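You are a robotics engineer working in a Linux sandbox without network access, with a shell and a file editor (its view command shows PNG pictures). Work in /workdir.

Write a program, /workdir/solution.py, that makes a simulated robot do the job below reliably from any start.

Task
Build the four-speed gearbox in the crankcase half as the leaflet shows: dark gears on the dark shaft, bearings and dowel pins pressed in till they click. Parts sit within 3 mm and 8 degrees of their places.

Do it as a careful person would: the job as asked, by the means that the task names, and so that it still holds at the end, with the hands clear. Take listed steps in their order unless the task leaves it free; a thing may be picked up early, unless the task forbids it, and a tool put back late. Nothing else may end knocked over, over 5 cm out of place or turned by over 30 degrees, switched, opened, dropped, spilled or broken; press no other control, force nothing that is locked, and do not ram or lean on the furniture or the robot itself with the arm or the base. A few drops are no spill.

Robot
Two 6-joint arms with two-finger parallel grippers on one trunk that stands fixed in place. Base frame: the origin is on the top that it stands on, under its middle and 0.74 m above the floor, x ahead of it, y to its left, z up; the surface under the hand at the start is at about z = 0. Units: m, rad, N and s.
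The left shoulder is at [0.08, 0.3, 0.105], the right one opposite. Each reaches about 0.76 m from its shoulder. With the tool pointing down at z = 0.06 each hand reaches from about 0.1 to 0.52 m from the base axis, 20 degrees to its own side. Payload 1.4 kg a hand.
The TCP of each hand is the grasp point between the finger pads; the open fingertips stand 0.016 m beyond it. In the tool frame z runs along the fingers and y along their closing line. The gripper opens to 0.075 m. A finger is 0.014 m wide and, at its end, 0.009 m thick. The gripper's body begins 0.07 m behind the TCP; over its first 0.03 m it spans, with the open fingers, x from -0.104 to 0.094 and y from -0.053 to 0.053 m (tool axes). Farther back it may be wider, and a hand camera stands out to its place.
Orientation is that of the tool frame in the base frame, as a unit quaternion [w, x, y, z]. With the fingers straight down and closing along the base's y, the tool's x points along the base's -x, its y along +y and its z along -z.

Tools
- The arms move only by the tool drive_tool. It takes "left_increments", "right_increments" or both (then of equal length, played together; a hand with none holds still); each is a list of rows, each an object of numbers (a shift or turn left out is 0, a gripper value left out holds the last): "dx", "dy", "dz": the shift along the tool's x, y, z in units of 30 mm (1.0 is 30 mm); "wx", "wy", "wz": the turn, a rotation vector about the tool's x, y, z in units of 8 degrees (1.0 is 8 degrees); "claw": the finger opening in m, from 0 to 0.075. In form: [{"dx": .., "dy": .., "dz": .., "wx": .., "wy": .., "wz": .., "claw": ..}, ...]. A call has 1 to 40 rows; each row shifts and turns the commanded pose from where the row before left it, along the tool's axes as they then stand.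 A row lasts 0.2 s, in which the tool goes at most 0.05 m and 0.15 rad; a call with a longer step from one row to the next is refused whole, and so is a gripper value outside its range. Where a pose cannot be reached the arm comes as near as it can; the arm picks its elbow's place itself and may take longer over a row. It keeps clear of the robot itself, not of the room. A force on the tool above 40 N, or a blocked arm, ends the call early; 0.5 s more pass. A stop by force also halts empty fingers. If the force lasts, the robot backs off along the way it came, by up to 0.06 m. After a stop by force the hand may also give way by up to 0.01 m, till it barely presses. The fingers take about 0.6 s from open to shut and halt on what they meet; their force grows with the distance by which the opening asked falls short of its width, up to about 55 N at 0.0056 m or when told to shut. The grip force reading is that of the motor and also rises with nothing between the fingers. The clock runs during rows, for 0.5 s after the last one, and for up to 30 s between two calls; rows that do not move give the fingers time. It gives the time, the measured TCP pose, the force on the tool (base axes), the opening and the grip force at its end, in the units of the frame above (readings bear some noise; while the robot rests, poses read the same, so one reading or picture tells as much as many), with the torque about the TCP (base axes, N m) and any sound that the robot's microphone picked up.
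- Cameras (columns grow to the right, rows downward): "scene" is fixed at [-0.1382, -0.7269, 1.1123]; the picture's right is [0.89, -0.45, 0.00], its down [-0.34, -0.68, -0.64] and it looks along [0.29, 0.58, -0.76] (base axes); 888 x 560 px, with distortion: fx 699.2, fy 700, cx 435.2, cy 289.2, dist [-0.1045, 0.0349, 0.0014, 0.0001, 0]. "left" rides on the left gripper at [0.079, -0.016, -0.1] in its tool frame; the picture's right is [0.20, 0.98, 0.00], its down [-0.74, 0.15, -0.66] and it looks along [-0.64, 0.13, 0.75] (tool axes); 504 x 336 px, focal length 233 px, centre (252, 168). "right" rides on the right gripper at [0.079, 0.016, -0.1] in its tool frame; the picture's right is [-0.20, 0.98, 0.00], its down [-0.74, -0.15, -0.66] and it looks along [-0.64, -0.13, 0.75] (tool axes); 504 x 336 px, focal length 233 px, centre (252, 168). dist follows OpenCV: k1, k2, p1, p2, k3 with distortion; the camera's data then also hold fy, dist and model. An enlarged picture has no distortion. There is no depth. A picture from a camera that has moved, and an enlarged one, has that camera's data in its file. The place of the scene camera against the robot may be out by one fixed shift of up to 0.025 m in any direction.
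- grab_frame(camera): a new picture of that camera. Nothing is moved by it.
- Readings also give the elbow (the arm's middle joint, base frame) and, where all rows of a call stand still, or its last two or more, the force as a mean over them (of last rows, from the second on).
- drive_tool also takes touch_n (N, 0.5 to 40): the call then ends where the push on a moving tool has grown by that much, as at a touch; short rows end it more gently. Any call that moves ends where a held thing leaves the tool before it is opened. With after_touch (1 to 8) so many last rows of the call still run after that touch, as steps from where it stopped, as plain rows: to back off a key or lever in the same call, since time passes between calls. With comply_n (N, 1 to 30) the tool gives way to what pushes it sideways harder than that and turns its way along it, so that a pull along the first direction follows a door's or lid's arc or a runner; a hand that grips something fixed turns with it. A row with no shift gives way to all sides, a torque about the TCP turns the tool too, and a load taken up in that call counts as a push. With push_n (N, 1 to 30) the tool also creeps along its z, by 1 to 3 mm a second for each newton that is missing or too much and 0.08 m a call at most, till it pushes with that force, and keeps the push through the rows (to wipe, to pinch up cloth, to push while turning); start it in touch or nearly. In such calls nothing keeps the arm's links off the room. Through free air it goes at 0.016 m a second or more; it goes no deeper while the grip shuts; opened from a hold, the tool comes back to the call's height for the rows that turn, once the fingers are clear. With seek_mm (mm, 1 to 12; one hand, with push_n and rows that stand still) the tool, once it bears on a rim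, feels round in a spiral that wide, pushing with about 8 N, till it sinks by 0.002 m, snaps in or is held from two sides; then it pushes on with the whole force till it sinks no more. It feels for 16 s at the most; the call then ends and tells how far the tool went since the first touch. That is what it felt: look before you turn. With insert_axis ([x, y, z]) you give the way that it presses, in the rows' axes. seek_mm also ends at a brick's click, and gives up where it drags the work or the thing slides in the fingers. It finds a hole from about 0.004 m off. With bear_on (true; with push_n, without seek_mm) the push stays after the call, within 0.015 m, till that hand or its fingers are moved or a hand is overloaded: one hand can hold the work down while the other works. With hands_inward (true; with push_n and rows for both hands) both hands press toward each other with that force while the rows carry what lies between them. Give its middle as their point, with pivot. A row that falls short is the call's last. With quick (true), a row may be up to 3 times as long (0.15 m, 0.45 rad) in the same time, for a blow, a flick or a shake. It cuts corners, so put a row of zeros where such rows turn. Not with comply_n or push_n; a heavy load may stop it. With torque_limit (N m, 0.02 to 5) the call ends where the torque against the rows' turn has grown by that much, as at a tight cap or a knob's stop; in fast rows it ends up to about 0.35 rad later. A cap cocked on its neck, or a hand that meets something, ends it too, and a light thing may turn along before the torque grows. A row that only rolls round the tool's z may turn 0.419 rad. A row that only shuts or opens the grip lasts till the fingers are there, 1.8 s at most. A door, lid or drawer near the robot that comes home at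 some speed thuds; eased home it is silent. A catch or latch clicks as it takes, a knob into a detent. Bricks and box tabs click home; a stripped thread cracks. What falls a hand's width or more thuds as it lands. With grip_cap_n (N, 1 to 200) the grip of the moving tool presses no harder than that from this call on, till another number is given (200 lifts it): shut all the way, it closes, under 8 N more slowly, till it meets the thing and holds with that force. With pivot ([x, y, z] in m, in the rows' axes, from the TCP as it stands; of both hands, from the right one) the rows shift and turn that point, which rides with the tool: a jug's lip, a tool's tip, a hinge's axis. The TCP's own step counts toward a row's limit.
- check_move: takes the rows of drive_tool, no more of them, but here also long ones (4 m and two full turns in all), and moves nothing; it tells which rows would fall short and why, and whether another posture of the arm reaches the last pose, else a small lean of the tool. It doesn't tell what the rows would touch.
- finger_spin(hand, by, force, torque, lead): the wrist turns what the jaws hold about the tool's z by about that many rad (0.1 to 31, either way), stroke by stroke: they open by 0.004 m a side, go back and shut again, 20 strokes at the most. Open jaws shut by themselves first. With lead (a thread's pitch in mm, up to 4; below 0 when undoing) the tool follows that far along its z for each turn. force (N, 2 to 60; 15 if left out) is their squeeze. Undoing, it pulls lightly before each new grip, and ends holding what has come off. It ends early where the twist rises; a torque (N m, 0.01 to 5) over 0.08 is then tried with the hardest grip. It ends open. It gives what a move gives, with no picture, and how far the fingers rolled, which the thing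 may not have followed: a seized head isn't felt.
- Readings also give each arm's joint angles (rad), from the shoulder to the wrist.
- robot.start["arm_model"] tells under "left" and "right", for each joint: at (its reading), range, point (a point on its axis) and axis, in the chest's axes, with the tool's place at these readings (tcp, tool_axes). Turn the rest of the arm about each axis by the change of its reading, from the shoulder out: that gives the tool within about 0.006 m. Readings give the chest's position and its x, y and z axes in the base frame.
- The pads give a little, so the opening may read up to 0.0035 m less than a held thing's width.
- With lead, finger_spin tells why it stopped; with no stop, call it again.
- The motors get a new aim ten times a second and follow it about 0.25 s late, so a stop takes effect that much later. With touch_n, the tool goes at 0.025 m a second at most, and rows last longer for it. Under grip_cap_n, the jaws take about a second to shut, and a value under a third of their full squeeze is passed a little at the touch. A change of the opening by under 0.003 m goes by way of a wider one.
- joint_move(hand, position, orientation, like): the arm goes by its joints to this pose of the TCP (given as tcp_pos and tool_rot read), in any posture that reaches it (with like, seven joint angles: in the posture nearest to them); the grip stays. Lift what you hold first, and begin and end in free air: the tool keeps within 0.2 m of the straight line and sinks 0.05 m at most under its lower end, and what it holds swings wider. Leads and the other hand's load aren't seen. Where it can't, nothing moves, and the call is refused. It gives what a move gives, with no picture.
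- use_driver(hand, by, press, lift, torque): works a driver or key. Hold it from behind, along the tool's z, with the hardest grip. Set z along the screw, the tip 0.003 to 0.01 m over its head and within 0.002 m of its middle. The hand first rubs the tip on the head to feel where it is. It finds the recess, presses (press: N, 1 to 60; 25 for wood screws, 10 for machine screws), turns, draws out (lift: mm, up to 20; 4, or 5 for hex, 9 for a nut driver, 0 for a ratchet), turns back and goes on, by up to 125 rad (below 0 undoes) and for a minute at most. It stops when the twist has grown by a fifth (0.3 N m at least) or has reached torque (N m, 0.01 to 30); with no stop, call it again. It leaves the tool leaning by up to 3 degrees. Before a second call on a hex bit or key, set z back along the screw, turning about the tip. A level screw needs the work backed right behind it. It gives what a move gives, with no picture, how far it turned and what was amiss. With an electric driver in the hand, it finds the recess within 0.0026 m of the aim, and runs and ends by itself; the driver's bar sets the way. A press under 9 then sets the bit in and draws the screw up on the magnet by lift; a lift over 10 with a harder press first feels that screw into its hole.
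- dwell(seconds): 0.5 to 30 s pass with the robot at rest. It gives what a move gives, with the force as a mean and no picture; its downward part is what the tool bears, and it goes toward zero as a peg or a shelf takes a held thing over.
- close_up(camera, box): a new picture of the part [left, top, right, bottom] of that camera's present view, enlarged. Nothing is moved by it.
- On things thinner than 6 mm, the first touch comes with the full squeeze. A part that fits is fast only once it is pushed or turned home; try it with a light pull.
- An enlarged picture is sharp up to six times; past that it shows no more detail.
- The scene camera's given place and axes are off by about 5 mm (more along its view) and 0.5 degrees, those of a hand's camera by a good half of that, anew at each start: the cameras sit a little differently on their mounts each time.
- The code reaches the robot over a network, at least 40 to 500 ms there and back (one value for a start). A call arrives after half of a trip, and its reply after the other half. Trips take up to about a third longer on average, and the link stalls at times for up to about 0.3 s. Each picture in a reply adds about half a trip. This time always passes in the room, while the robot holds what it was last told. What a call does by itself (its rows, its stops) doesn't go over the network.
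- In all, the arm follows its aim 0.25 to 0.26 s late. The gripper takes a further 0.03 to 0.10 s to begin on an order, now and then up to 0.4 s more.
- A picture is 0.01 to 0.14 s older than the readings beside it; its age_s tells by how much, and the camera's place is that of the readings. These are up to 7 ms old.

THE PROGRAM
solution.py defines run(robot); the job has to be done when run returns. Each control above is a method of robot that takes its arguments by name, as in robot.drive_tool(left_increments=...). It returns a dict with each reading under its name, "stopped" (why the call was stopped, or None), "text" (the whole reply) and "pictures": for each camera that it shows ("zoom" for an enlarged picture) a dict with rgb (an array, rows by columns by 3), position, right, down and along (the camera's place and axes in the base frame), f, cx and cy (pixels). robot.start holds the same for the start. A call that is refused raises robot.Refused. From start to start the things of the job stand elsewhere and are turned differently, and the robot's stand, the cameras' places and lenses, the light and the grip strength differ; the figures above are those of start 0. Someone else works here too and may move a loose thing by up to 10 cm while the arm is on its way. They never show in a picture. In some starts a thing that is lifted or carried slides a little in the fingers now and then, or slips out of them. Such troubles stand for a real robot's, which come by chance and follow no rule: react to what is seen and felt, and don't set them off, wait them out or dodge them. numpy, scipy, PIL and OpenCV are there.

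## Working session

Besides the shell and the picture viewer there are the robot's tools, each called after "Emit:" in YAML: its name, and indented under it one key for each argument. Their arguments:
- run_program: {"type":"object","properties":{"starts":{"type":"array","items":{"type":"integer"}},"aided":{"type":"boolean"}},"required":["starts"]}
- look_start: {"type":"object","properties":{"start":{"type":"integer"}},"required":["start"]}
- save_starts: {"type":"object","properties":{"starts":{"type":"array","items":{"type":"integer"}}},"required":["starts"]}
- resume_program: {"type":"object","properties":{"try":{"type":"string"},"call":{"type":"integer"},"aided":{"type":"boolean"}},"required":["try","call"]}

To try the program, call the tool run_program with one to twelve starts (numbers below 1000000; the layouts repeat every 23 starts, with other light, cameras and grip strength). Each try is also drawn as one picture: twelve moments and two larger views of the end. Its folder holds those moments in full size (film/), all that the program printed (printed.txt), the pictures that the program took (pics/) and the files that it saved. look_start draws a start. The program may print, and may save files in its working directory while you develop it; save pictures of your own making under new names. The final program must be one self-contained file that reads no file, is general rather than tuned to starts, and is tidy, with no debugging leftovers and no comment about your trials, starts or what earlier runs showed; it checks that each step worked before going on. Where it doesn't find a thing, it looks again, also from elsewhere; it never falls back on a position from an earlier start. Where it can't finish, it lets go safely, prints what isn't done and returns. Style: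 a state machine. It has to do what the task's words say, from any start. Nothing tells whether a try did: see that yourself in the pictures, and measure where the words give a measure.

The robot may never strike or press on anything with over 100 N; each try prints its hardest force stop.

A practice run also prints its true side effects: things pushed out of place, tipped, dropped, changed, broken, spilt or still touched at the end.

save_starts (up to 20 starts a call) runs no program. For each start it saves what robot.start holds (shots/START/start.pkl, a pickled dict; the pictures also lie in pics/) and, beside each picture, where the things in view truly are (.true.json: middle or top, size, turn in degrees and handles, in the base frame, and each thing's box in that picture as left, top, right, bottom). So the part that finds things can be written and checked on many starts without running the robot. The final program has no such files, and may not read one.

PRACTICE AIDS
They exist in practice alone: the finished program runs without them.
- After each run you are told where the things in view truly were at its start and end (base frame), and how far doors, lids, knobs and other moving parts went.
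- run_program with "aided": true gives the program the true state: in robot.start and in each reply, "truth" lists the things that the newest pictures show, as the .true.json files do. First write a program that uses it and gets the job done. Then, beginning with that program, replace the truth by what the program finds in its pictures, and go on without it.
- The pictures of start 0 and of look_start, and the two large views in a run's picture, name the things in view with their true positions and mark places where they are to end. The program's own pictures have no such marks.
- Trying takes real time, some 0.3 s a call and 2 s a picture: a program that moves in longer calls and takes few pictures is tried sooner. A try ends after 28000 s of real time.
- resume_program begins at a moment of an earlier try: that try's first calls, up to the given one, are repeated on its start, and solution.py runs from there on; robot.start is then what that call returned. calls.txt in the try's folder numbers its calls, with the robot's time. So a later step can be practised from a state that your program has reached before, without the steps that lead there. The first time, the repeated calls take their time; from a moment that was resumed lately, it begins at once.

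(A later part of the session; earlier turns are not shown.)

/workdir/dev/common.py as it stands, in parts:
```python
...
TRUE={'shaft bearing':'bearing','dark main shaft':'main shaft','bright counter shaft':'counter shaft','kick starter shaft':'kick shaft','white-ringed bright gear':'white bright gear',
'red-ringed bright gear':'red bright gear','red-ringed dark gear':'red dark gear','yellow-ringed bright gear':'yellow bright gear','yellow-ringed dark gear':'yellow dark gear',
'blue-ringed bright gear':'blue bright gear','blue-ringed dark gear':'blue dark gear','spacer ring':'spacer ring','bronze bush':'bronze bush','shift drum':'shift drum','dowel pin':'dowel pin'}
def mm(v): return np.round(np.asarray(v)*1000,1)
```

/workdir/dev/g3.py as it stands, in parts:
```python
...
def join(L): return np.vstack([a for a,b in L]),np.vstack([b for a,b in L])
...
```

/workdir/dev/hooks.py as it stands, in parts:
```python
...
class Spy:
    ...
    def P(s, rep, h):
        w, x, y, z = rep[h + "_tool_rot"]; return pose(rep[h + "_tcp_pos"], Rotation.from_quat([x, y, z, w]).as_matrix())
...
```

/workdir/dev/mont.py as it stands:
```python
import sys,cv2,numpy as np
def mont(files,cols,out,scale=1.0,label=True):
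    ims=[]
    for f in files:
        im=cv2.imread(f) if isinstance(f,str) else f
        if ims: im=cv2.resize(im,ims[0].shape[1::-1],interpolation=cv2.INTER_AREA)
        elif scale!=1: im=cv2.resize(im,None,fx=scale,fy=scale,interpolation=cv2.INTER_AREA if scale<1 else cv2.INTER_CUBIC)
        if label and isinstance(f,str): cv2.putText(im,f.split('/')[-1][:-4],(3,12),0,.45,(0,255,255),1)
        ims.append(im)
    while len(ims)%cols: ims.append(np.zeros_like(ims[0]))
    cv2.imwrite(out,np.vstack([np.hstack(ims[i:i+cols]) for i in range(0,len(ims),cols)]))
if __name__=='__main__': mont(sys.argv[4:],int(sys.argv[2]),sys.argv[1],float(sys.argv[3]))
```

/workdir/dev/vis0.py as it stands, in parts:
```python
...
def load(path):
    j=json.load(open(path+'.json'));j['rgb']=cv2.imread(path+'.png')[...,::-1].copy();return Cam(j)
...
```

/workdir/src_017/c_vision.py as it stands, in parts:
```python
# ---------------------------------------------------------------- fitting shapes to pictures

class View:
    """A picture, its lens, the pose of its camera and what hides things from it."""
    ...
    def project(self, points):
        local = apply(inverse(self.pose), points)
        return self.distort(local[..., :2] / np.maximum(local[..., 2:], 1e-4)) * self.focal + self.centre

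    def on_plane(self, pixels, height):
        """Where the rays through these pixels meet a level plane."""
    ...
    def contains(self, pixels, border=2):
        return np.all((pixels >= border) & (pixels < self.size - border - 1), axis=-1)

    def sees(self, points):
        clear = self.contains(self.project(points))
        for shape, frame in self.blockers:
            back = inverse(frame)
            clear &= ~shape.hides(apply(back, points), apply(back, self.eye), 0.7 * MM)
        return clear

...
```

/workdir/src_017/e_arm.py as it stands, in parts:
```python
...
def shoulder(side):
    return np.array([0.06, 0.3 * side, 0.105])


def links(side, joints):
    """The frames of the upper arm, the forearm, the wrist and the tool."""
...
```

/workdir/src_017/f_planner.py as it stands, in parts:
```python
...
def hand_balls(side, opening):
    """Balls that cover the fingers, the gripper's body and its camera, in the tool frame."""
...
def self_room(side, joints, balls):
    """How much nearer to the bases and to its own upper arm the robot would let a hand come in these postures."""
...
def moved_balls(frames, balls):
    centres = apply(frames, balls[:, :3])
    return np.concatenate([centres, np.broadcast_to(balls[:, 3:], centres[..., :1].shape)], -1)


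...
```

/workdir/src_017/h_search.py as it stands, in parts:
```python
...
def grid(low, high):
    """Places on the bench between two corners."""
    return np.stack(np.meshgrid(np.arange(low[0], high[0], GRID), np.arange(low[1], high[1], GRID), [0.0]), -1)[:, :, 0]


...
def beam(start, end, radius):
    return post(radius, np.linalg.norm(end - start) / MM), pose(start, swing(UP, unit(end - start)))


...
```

```bash
cd /workdir; awk '/CHOOSE \(.bronze bush., .counter/{f=1} /INSPECT/{f=0} f' runs/018_start36/log.txt | cut -c1-150 | grep -v "fit Case" | head -150
```

```text
 526  934.4 CHOOSE ('bronze bush', 'counter')
 526  934.4   plan right  cost 14.4 tilt -28.0 spin -60.0 from [ 156.5 -357.6] 
 526  934.4 APPROACH 
 530  955.4   fit bronze bush q0.69 n152 d [ 1.2 -0.5 -0.8] [-0.9 -0.8 -1.4] at [ 157.7 -358.1   -0.8] z [-0.6  1.1]
 531  955.4    
 531  955.4 GRASP 
 533  958.4   centre True 1 [ 0.2 -0.1] h -0.8
 535  959.8   fit bronze bush q0.91 n154 d [-0.3  0.2 -0.3] [-0.1  0.   4.8] at [ 156.6 -357.8   -0.3] z [0.1 0.1]
 536  961.4   centre True 1 [-0.6  0.1] h 0.6
 539  964.0   fit bronze bush q0.88 n120 d [-0.1 -0.  -0.3] [-0.   0.4 -8.6] at [ 159.4 -360.    22.2] z [-0.   0.4]
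 539  964.0   hold [-5.8 -0.1 21.3] [27.6 -0.1] w 22.2 
 539  964.0 CARRY 
 539  964.0   route 21 [ 30  49  71  83  89  90  90  90  90  90  90  90 102 127 153 159 159 159 159 154 144]
 542  970.2   fit bronze bush q0.88 n117 d [ 0.1 -0.2 -0. ] [ 0.3 -0.7 -3.2] at [ 378.6 -305.7  146.6] z [-0.9  1.1]
 543  973.2   hold [-5.9  0.1 21.3] [27.9 -0.7] w 22.2 short 21.4 spin -120.0
 543  973.2 ALIGN 
 544  974.2   centre True 1 [-0.2 -0.2] h -1.1
 545  974.2   centre True 0 [0.3 0.4] h -0.8
 545  974.2 ENTER 
 546  977.0   lower [5.5 0.5 1.7] aim -7.0 F [-0.5  0.7  4.1]
 547  978.2   lower [5.5 0.1 3.9] aim 5.5 F [-0.5  0.  -1.4]
 548  979.6   height 36.5
 548  979.6 CARRY 
 551  981.3   fit bronze bush q0.86 n119 d [-0.1  0.1 -0. ] [-0.2  0.5 -1.9] at [ 375.7 -302.   143.9] z [ 0.2 -0.6]
 552  984.1   hold [-5.9 -0.  21.3] [27.7 -0.3] w 22.2 short 22.0 spin -120.0
 552  984.1 ALIGN 
 553  985.1   centre True 1 [-0.3 -0.8] h 0.6
 555  985.1   fit bronze bush q0.86 n117 d [ 0.1 -0.1  0.1] [ 0.3 -0.3  2.3] at [ 377.3 -304.   128.1] z [-0.1  0.3]
 560  991.4   centre True 5 [ 0.4 -0.1] h -1.9
 562  993.1   centre True 1 [0.  0.1] h -2.1
 562  993.1 ENTER 
 563  994.9   lower [4.5 1.7 2.1] aim -7.0 F [-1.2  1.   4.7]
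 564  996.1   lower [4.4 1.8 7.1] aim 5.5 F [ 1.7 -1.1 -1.7]
 565  997.6   height 42.5
 565  997.6 CARRY 
 568  999.3   fit bronze bush q0.88 n119 d [-0.1  0.1 -0.1] [-0.2  0.2 -2.4] at [ 375.4 -302.6  144.9] z [-0.  -0.4]
 569 1001.9   hold [-5.8 -0.  21.3] [27.7 -0.4] w 22.2 short 21.9 spin -120.0
 569 1001.9 ALIGN 
 569 1001.9   centre True 0 [0.2 1. ] h -1.2
 571 1001.9   fit bronze bush q0.87 n119 d [0. 0. 0.] [0.  0.  5.6] at [ 378.8 -303.6  126.8] z [ 0.1 -0. ]
 576 1008.3   centre True 5 [-0.2 -0.2] h -0.6
 576 1008.3 ENTER 
 577 1010.1   lower [3.1 1.3 0.7] aim -7.0 F [-1.2  0.6  3.9]
 578 1012.0   lower [10.8  3.2  2.1] aim -10.0 F [-1.2  0.4  4.7]
 579 1013.2   lower [11.3  3.1  4.8] aim 5.5 F [ 1.7  0.3 -0.8]
 580 1014.6   height 38.4
 580 1014.6 CARRY 
 583 1016.5   fit bronze bush q0.87 n118 d [ 0.  -0.   0.1] [-0.  -0.2 -0.8] at [ 374.1 -301.9  143.2] z [ 0.2 -0.1]
 584 1019.2   hold [-5.8  0.  21.2] [27.8 -0.5] w 22.2 short 21.6 spin -120.0
 584 1019.2 ALIGN 
 585 1020.2   centre True 1 [ 0.3 -0.9] h -0.5
 587 1020.2   fit bronze bush q0.87 n118 d [-0.1  0.1 -0. ] [-0.1  0.6  1.6] at [ 378.4 -302.8  127. ] z [-0.2 -0.4]
 588 1022.5   centre True 1 [ 0.6 -0.2] h 0.6
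 588 1022.5 ENTER 
 589 1024.5   lower [ 0.3 -1.3 -7.4] aim -7.0 F [-0.9  0.2  0.3]
 589 1024.5   height 9.6
 589 1024.5 INSERT 
 590 1026.0   contact line miss [ 0.4 -0.9  1.5] F [ 0.2 -1.3  0.4]
 591 1027.6   contact line miss [ 0.7 -0.2 -1.4] F [ 0.1  0.  -1.7]
 591 1027.6   height 20.2
 591 1027.6 RELEASE 
 594 1032.1 CHECK 
 596 1032.1   fit bronze bush q0.71 n117 d [-0.3 -0.1  0.7] [  0.    0.3 -18.4] at [ 378.6 -302.2  105.7] z [ 0.  -0.3]
 596 1032.1    
 596 1032.1 CHOOSE ('shift drum', 'drum')
 596 1032.1   plan right  cost 2.2 tilt 0.0 spin -48.0 from [ 268.4 -551.9] 
 596 1032.1 APPROACH 
 599 1041.7   fit shift drum q0.76 n253 d [ 0.7 -0.3 -1.1] [0.4 0.  4. ] at [ 269.1 -552.3   -1.1] z [ 0.  -0.4]
 600 1041.7    
 600 1041.7 GRASP 
 602 1044.5   centre True 1 [0.6 1.3] h 1.3
 604 1046.3   fit shift drum q0.66 n245 d [-0.3  0.5 -0.1] [-0.3 -0.  -5. ] at [ 268.6 -553.1   -0.1] z [-0.1  0.3]
 606 1048.8   centre True 2 [-0.3 -0. ] h -0.2
 609 1052.0   fit shift drum q0.34 n196 d [-2.4  2.4 -2.4] [ -0.9   0.2 -17.6] at [ 267.  -552.1   25.9] z [-0.3  1.7]
 609 1052.0   fit shift drum q0.41 n219 d [  1.9  -3.  -12.5] [-6.  -5.  -7.2] at [ 271.3 -557.4   15.8] z [-5.3  7. ]
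 609 1052.0   EXC Unseen('the part in the fingers') ['grasp:2183', 'sight_held:1901']
 609 1052.0 RECOVER 
 612 1056.6 CARRY 
 612 1056.6   route 23 [ 59  59  59  59  59  59  59  59  73  80  80  80  80 100 122 140 142 125 107  93  80  67  57]
 615 1063.0   fit shift drum q0.32 n209 d [-1.5 -0.3 -3.3] [ -2.2  -1.4 -17.2] at [ 431.5 -278.7   53.9] z [-3.1 -0.1]
 615 1063.0   fit shift drum q0.68 n203 d [ -3.3  -1.5 -22.6] [  0.7   2.4 -12.5] at [ 429.6 -279.9   34.5] z [1.4 1.1]
 615 1063.0   hold [ 1.4 -1.9 91.3] [-0.9  1.3] w 11.3 short 0.0 spin 12.0
 615 1063.0 CARRY 
 618 1067.2   fit shift drum q0.63 n200 d [ 0.7  0.4 -0.6] [ 0.1 -0.4 -5.2] at [ 436.1 -281.9   56.5] z [-0.3 -0.5]
 620 1070.9   hold [ 0.6 -1.7 91.9] [-0.6  1.1] w 11.3 short 0.0 spin 12.0
 620 1070.9 ALIGN 
 620 1070.9   centre True 0 [-0.1 -0.2] h -0.1
 624 1074.6   centre True 3 [ 0.  -0.4] h -1.2
 624 1074.6 ENTER 
 625 1076.5   lower [-0.1 -0.7 -5.8] aim -7.0 F [-1.1  0.  -1.7]
 625 1076.5   height 3.2
 625 1076.5 INSERT 
 626 1077.7   contact line miss [ 0.  -0.6  2.1] F [ 3.7  0.3 -0.5]
 626 1077.7   height 0.2
 626 1077.7 RELEASE 
 629 1081.9 CHECK 
 631 1081.9   fit shift drum q0.70 n235 d [ 0.6 -0.  -3.7] [ 1.1  1.1 -2.4] at [ 427.5 -273.9   22.3] z [ 1.5 -0.1]
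 631 1081.9   fit shift drum q0.71 n236 d [ 0.  -0.2 -0.1] [-0.3 -0.3 -5.9] at [ 426.9 -274.    25.9] z [ 0.6 -0.1]
 631 1081.9    
 631 1081.9 CHOOSE ('dowel pin', 'near pin')
 631 1081.9   plan right  cost 8.5 tilt 15.0 spin -60.0 from [ 277.  -635.9] 
 631 1081.9 APPROACH 
 634 1092.3   fit dowel pin q0.74 n115 d [0.4 2.6 0.4] [  0.7   0.3 -34.1] at [ 277.4 -633.4    0.4] z [ 0.2 -0.8]
 635 1092.3    
 635 1092.3 GRASP 
 636 1094.1   centre True 0 [-1.   1.5] h -1.3
 638 1095.3   fit dowel pin q0.62 n112 d [-0.7 -0.7  0.2] [-0.4 -0.3 -2.3] at [ 277.2 -635.3    0.2] z [-0.1  0.5]
 641 1098.7   centre True 3 [0.8 0.2] h 0.1
 644 1101.3   fit dowel pin q0.83 n63 d [-0.2  1.2  0.7] [ -0.8  -0.6 -72.5] at [ 277.7 -632.8   18.7] z [0.7 0.4]
 644 1101.3   hold [ 6.2  0.  29.1] [-14.    0.4] w 8.5 
 644 1101.3 CARRY 
 644 1101.3   route 27 [ 26  29  29  29  29  29  44  69  86 102 133 137 100  73]
 647 1108.9   fit dowel pin q0.88 n58 d [ 2.2  0.5 -2.7] [-1.7  2.1 -4. ] at [ 351.4 -211.8   71.7] z [2.8 0.6]
 647 1108.9   hold [ 4.8 -0.4 32.3] [-16.6   0.1] w 8.5 short 0.0 spin 24.0
 647 1108.9 CARRY 
 650 1111.8   fit dowel pin q0.85 n60 d [ 0.5  0.1 -0.5] [-0.4  0.4  5.4] at [ 349.6 -212.3   73.6] z [ 0.6 -0.1]
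 651 1114.3   hold [ 4.4 -0.5 32.9] [-17.1   0. ] w 8.5 short 0.0 spin 24.0
 651 1114.3 ALIGN 
 652 1115.3   centre True 1 [0.9 0.6] h 1.0
 655 1118.1   centre True 2 [0.3 0.4] h 0.5
 655 1118.1 ENTER 
 656 1120.2   lower [ 0.7  0.9 -4.2] aim -7.0 F [-1.2 -1.7  3. ]
 656 1120.2   height 5.8
 656 1120.2 INSERT 
 657 1121.5     . drive r 4  p [ 329.9 -206.3   72.7] F [1.4 0.7 7. ] w 8.5 53.1  {'heard': 'snap'}
 657 1121.5   bear 10 [1.4 0.7 7. ] [ 346.6 -214.    71.8] True
 658 1122.4   height -1.3
 658 1122.4 RELEASE 
 661 1126.2 CHECK 
 663 1126.2   fit dowel pin q0.57 n99 d [ 0.1 -0.   1.2] [-0.4  0.7 -4.6] at [ 349.1 -211.8   42.2] z [0.8 0.1]
 663 1126.2    
 663 1126.2 CHOOSE ('dowel pin', 'far pin')
 663 1126.2   plan right  cost 8.8 tilt -5.0 spin -156.0 from [ 390.4 -670.9] 
 663 1126.2 APPROACH 
 666 1139.2   fit dowel pin q0.67 n119 d [0.5 0.6 0.2] [-0.1 -0.4  6.8] at [ 390.9 -670.4    0.2] z [-0.4  0. ]
 667 1139.2    
 667 1139.2 GRASP 
 670 1142.7   centre True 2 [-0.2  1.3] h -3.3
 672 1143.9   fit dowel pin q0.62 n119 d [0.3 0.8 0.3] [  0.1   0.2 -11.2] at [ 390.7 -669.3    0.3] z [ 0.2 -0.1]
 675 1147.4   centre True 3 [-0.1 -0.7] h 0.0
 678 1150.1   fit dowel pin q0.72 n41 d [-0.7 -0.  -1.5] [-0.2  0.2 12.9] at [ 391.1 -667.4   19.5] z [0.4 0.1]
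 678 1150.1   hold [-2.3 -0.  31.2] [ 4.9 -0.5] w 7.4 
 678 1150.1 CARRY 
 678 1150.1   route 52 [ 23  44  44  44  44  44  44  44  46  71  80 121 119]
 682 1163.1   fit dowel pin q0.70 n41 d [-0.2 -0.1  0.2] [ 0.4  0.3 -3.4] at [ 427.6 -368.2   72.5] z [-0.5 -0.1]
 683 1165.5   hold [-2.1 -0.  31. ] [ 5.1 -0.1] w 7.4 short 0.0 spin 36.0
 683 1165.5 ALIGN 
 684 1166.5   centre True 1 [-0.8  1. ] h -0.6
 685 1166.5   centre True 0 [0.  0.3] h 0.1
 685 1166.5 ENTER 
```

Emit:
save_starts:
  starts: [12,13,14,15,16,17,18,19,20,21,22]

```text
shots/12: start.pkl, pics/000_scene.true.json, pics/000_right.true.json, pics/000_left.true.json
shots/13: start.pkl, pics/000_scene.true.json, pics/000_right.true.json, pics/000_left.true.json
shots/14: start.pkl, pics/000_scene.true.json, pics/000_right.true.json, pics/000_left.true.json
shots/15: start.pkl, pics/000_scene.true.json, pics/000_right.true.json, pics/000_left.true.json
shots/16: start.pkl, pics/000_scene.true.json, pics/000_right.true.json, pics/000_left.true.json
shots/17: start.pkl, pics/000_scene.true.json, pics/000_right.true.json, pics/000_left.true.json
shots/18: start.pkl, pics/000_scene.true.json, pics/000_right.true.json, pics/000_left.true.json
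shots/19: start.pkl, pics/000_scene.true.json, pics/000_right.true.json, pics/000_left.true.json
shots/20: start.pkl, pics/000_scene.true.json, pics/000_right.true.json, pics/000_left.true.json
shots/21: start.pkl, pics/000_scene.true.json, pics/000_right.true.json, pics/000_left.true.json
shots/22: start.pkl, pics/000_scene.true.json, pics/000_right.true.json, pics/000_left.true.json
```

```bash
cd /workdir/dev; cat > y1.py <<'EOF'
from common import *
ims=[]
for s in range(23):
    S=pickle.load(open(f'/workdir/shots/{s}/start.pkl','rb'));P=S['pictures']['scene']
    T={}
    for cam in('scene','left','right'):
        j=json.load(open(f'/workdir/shots/{s}/pics/000_{cam}.true.json'));j=j if isinstance(j,list) else j.get('things',j.get('truth'))
        for t in j: T[(t['name'],round(t['centre'][0],2),round(t['centre'][1],2))]=t
    odd=[f"{TRUE.get(t['name'],t['name'])} {mm(t['centre']).round()} tilt {t['tilt']}" for t in T.values() if t['tilt']>5 and t['name'] in TRUE]
    other=[f"{t['name']} {mm(t['centre']).round()}" for t in T.values() if t['name'] not in TRUE]
    print(s,'cam',np.round(P['position'],2),'n',len(T),'ODD' if odd else '',odd,other if s>=12 else '')
    if s>=12:
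        im=np.ascontiguousarray(P['rgb'][...,::-1]);cv2.putText(im,str(s),(5,30),0,1,(0,0,255),2);ims.append(cv2.resize(im,(666,420),interpolation=cv2.INTER_AREA))
ims.append(ims[0]*0)
cv2.imwrite('a.png',np.vstack([np.hstack(ims[i:i+3]) for i in range(0,12,3)]))
EOF
python3 y1.py | cut -c1-330
```

```text
0 cam [-0.14 -0.73  1.11] n 16  [] 
1 cam [-0.15 -0.4   0.9 ] n 16  [] 
2 cam [-0.07  0.38  0.94] n 16  [] 
3 cam [-0.07  0.39  0.86] n 16  [] 
4 cam [-0.01 -0.29  0.92] n 16  [] 
5 cam [-0.1  -0.35  0.94] n 16  [] 
6 cam [0.02 0.45 0.85] n 16  [] 
7 cam [0.03 0.32 0.99] n 16  [] 
8 cam [0.08 0.38 0.91] n 16  [] 
9 cam [-0.4  -0.69  0.86] n 16  [] 
10 cam [0.05 0.39 0.99] n 16  [] 
11 cam [-0.13 -0.32  1.51] n 16  [] 
12 cam [-0.22 -0.78  1.02] n 16 ODD ['shift drum [ 434. -308.   16.] tilt 90'] []
13 cam [-0.27  0.54  0.7 ] n 16  [] []
14 cam [-0.06  0.39  0.9 ] n 16  [] []
15 cam [-0.06  0.38  0.92] n 16  [] []
16 cam [-0.26  0.36  0.77] n 16  [] []
17 cam [ 0.01 -0.13  1.07] n 16  [] []
18 cam [ 0.01 -1.09  0.71] n 16  [] []
19 cam [-0.08 -0.59  1.28] n 16  [] []
20 cam [0.11 0.05 1.07] n 16  [] []
21 cam [0.01 0.02 1.1 ] n 16 ODD ['shift drum [ 476. -317.   16.] tilt 90'] []
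22 cam [-0.02 -0.49  0.93] n 16  [] []
```

View /workdir/dev/a.png

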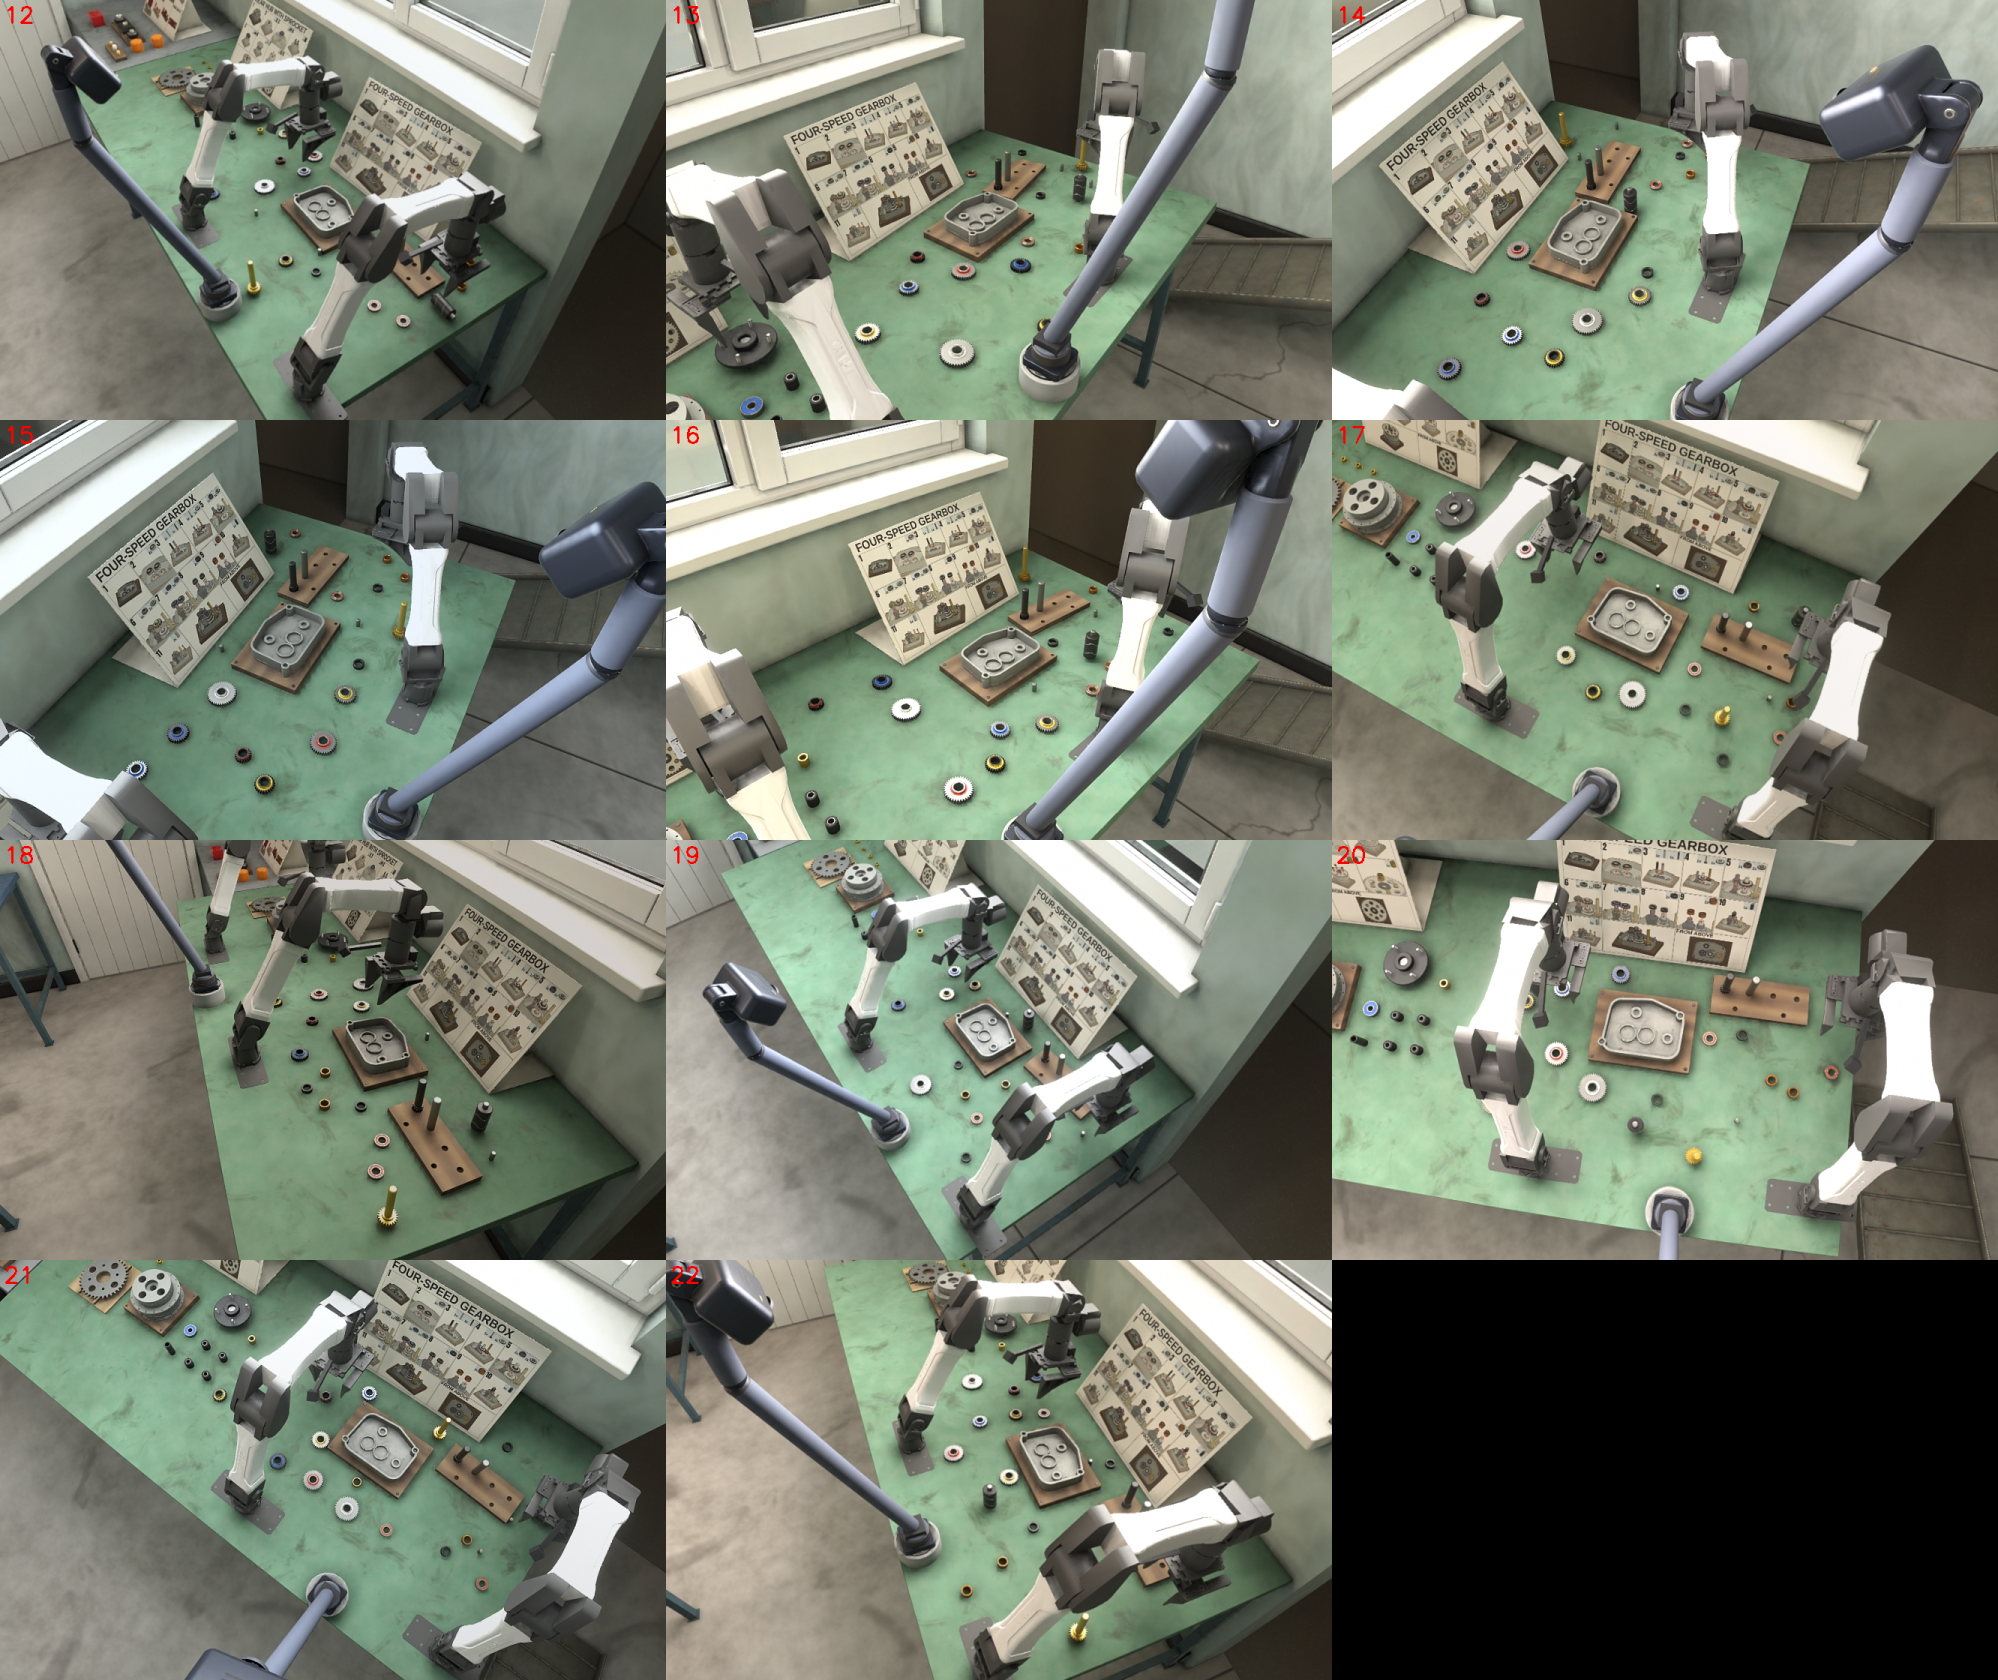

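```bash
cd /workdir/dev; cat > y2.py <<'EOF'
from common import *
folds=[(-0.3,1.1,1.5),(-0.5,1.9,1.2),(0.1,1.55,1.2),(0.35,1.3,1.2),(-0.1,0.7,1.5)]
for f in folds:
    fr=links(-1,np.array([0,*f,np.pi/2,0]));print(f,[mm(x[:3,3]-shoulder(-1)*[1,1,0])[[0,2]].round() for x in fr],'self',mm(self_room(-1,np.array([[0,*f,np.pi/2,0]]),hand_balls(-1,.075))),'low',mm(moved_balls(fr[-1],hand_balls(-1,.075))[:,2].min()))
def blockers(side,j):
    frames=links(side,j);chain=[shoulder(side)*[1,1,0]]+[f[:3,3] for f in frames]
    return [beam(a,b,48) for a,b in zip(chain,chain[1:])]
sw=[-2.3,-1.7,-1.1,-0.6,0,0.4]
for s in [0,9,12,13,16,18,19,20,22]:
    S=pickle.load(open(f'/workdir/shots/{s}/start.pkl','rb'));v=View(S['pictures']['scene'])
    c=v.on_plane(v.size/2,0);cy=0.1 if s in(0,1,4,5,9,12,17,19,20,21,22) else -0.3
    case=grid((0.30,cy-.08),(0.44,cy+.09))[::4,::4].reshape(-1,3)+[0,0,.05]
    wide=grid((0.1,cy-.42),(0.6,cy+.42))[::8,::8].reshape(-1,3);wide=wide[v.contains(v.project(wide))]
    print(s,'axis',c.round(2))
    for side in(1,-1):
        out=[]
        for f in folds:
            r=[]
            for a in sw:
                v.blockers=blockers(side,np.array([a,*f,np.pi/2,0]));r.append(f"{100-100*v.sees(case).mean():2.0f}/{100-100*v.sees(wide).mean():2.0f}")
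            out.append(' '.join(r))
        if any(int(x.split('/')[1])>8 for x in out[0].replace('/ ','/').split()): print('  ',side,'\n      '.join(out))
EOF
python3 y2.py
```

```text
(-0.3, 1.1, 1.5) [array([ 20., 105.]), array([-58., 357.]), array([131., 522.]), array([226., 378.])] self [92.2] low 363.2
(-0.5, 1.9, 1.2) [array([ 20., 105.]), array([-107.,  337.]), array([163., 374.]), array([211., 209.])] self [73.7] low 192.1
(0.1, 1.55, 1.2) [array([ 20., 105.]), array([ 46., 368.]), array([317., 337.]), array([322., 165.])] self [119.] low 148.0
(0.35, 1.3, 1.2) [array([ 20., 105.]), array([110., 353.]), array([381., 322.]), array([386., 151.])] self [138.4] low 133.3
(-0.1, 0.7, 1.5) [array([ 20., 105.]), array([ -6., 368.]), array([146., 566.]), array([268., 444.])] self [92.5] low 431.8
0 axis [0.31 0.12 0.  ]
   -1  0/11  0/17  0/24  0/29 53/30 93/27
       0/11  0/13  0/16  0/18  0/19 20/18
       0/ 4  0/ 7  0/11  0/18  0/23 21/23
       0/ 1  0/ 4  0/ 8  0/15  0/21 16/22
       0/ 9  0/16  0/26  8/31 61/28 93/30
9 axis [ 0.41  0.15 -0.  ]
   -1 34/33 63/38 69/30 58/27 43/25 38/24
      41/25 82/37 46/40 21/39 13/31 16/25
       0/15  0/22  0/26  0/24  3/23 16/22
       0/10  0/14  0/20  0/19  0/19  5/20
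      32/36 26/30 26/24 24/23 27/22 30/23
12 axis [0.39 0.14 0.  ]
   -1  7/16  7/28 30/38 49/37 80/31 96/32
      15/15  0/20  0/25  0/28  5/26 47/24
       0/ 8  0/12  0/17  0/24  3/26 40/25
       0/ 4  0/ 7  0/13  0/20  0/22 35/23
       0/18 26/31 29/37 45/28 79/27 93/28
13 axis [ 0.4  -0.37  0.  ]
   1  0/19  0/24  0/25  0/24  0/22  0/19
       0/18  0/24  0/27  0/26  0/21  0/18
       0/ 6  0/ 5  0/ 6  0/ 7  0/11  0/15
       0/ 0  0/ 0  0/ 0  0/ 1  0/ 7  0/12
       0/18  0/17  0/17  0/17  0/17  0/17
   -1  0/12  0/11  0/11  0/12  0/12  0/12
       0/13  0/13  0/11  0/12  0/17  0/20
       0/10  0/10  0/11  0/12  0/15  0/16
       0/ 9  0/10  0/11  0/12  0/14  0/16
       0/11  0/11  0/11  0/12  0/12  0/12
16 axis [ 0.46 -0.36  0.  ]
   -1  0/14  0/14  0/13  0/13  0/13  0/13
       0/19  0/17  0/14  0/16  0/21 24/26
       0/11  0/11  0/12  0/15  0/18  4/23
       0/ 9  0/11  0/12  0/15  0/18  0/23
       0/13  0/12  0/13  0/13  0/14  0/14
18 axis [ 0.29 -0.34  0.  ]
19 axis [0.39 0.09 0.  ]
   -1  0/ 6  0/ 8  0/11  0/15  0/17 13/17
       0/ 7  0/ 7  0/ 7  0/10  0/13  0/12
       0/ 2  0/ 3  0/ 5  0/ 9  0/19  0/18
       0/ 1  0/ 1  0/ 3  0/ 7  0/18  0/18
       0/ 4  0/ 6  0/11  0/18  0/21 35/22
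20 axis [0.32 0.07 0.  ]
   1  0/ 3  0/ 2  0/ 2  0/ 3  0/12  0/16
       0/ 4  0/ 2  0/ 2  0/ 6  0/11  0/10
       0/ 0  0/ 1  0/ 3  0/ 6  0/19 17/17
       0/ 0  0/ 1  0/ 3  0/ 6  0/20 13/19
       0/ 1  0/ 2  0/ 2  0/ 3  0/12  0/21
22 axis [0.24 0.14 0.  ]
   -1  0/ 8  0/ 9  0/15  0/23  4/29 65/28
       0/ 9  0/ 8  0/ 8  0/12  0/17  0/16
       0/ 2  0/ 3  0/ 6  0/11  0/21  0/22
       0/ 0  0/ 1  0/ 3  0/ 8  0/19  0/21
       0/ 5  0/ 8  0/16  0/27 12/28 79/32
```

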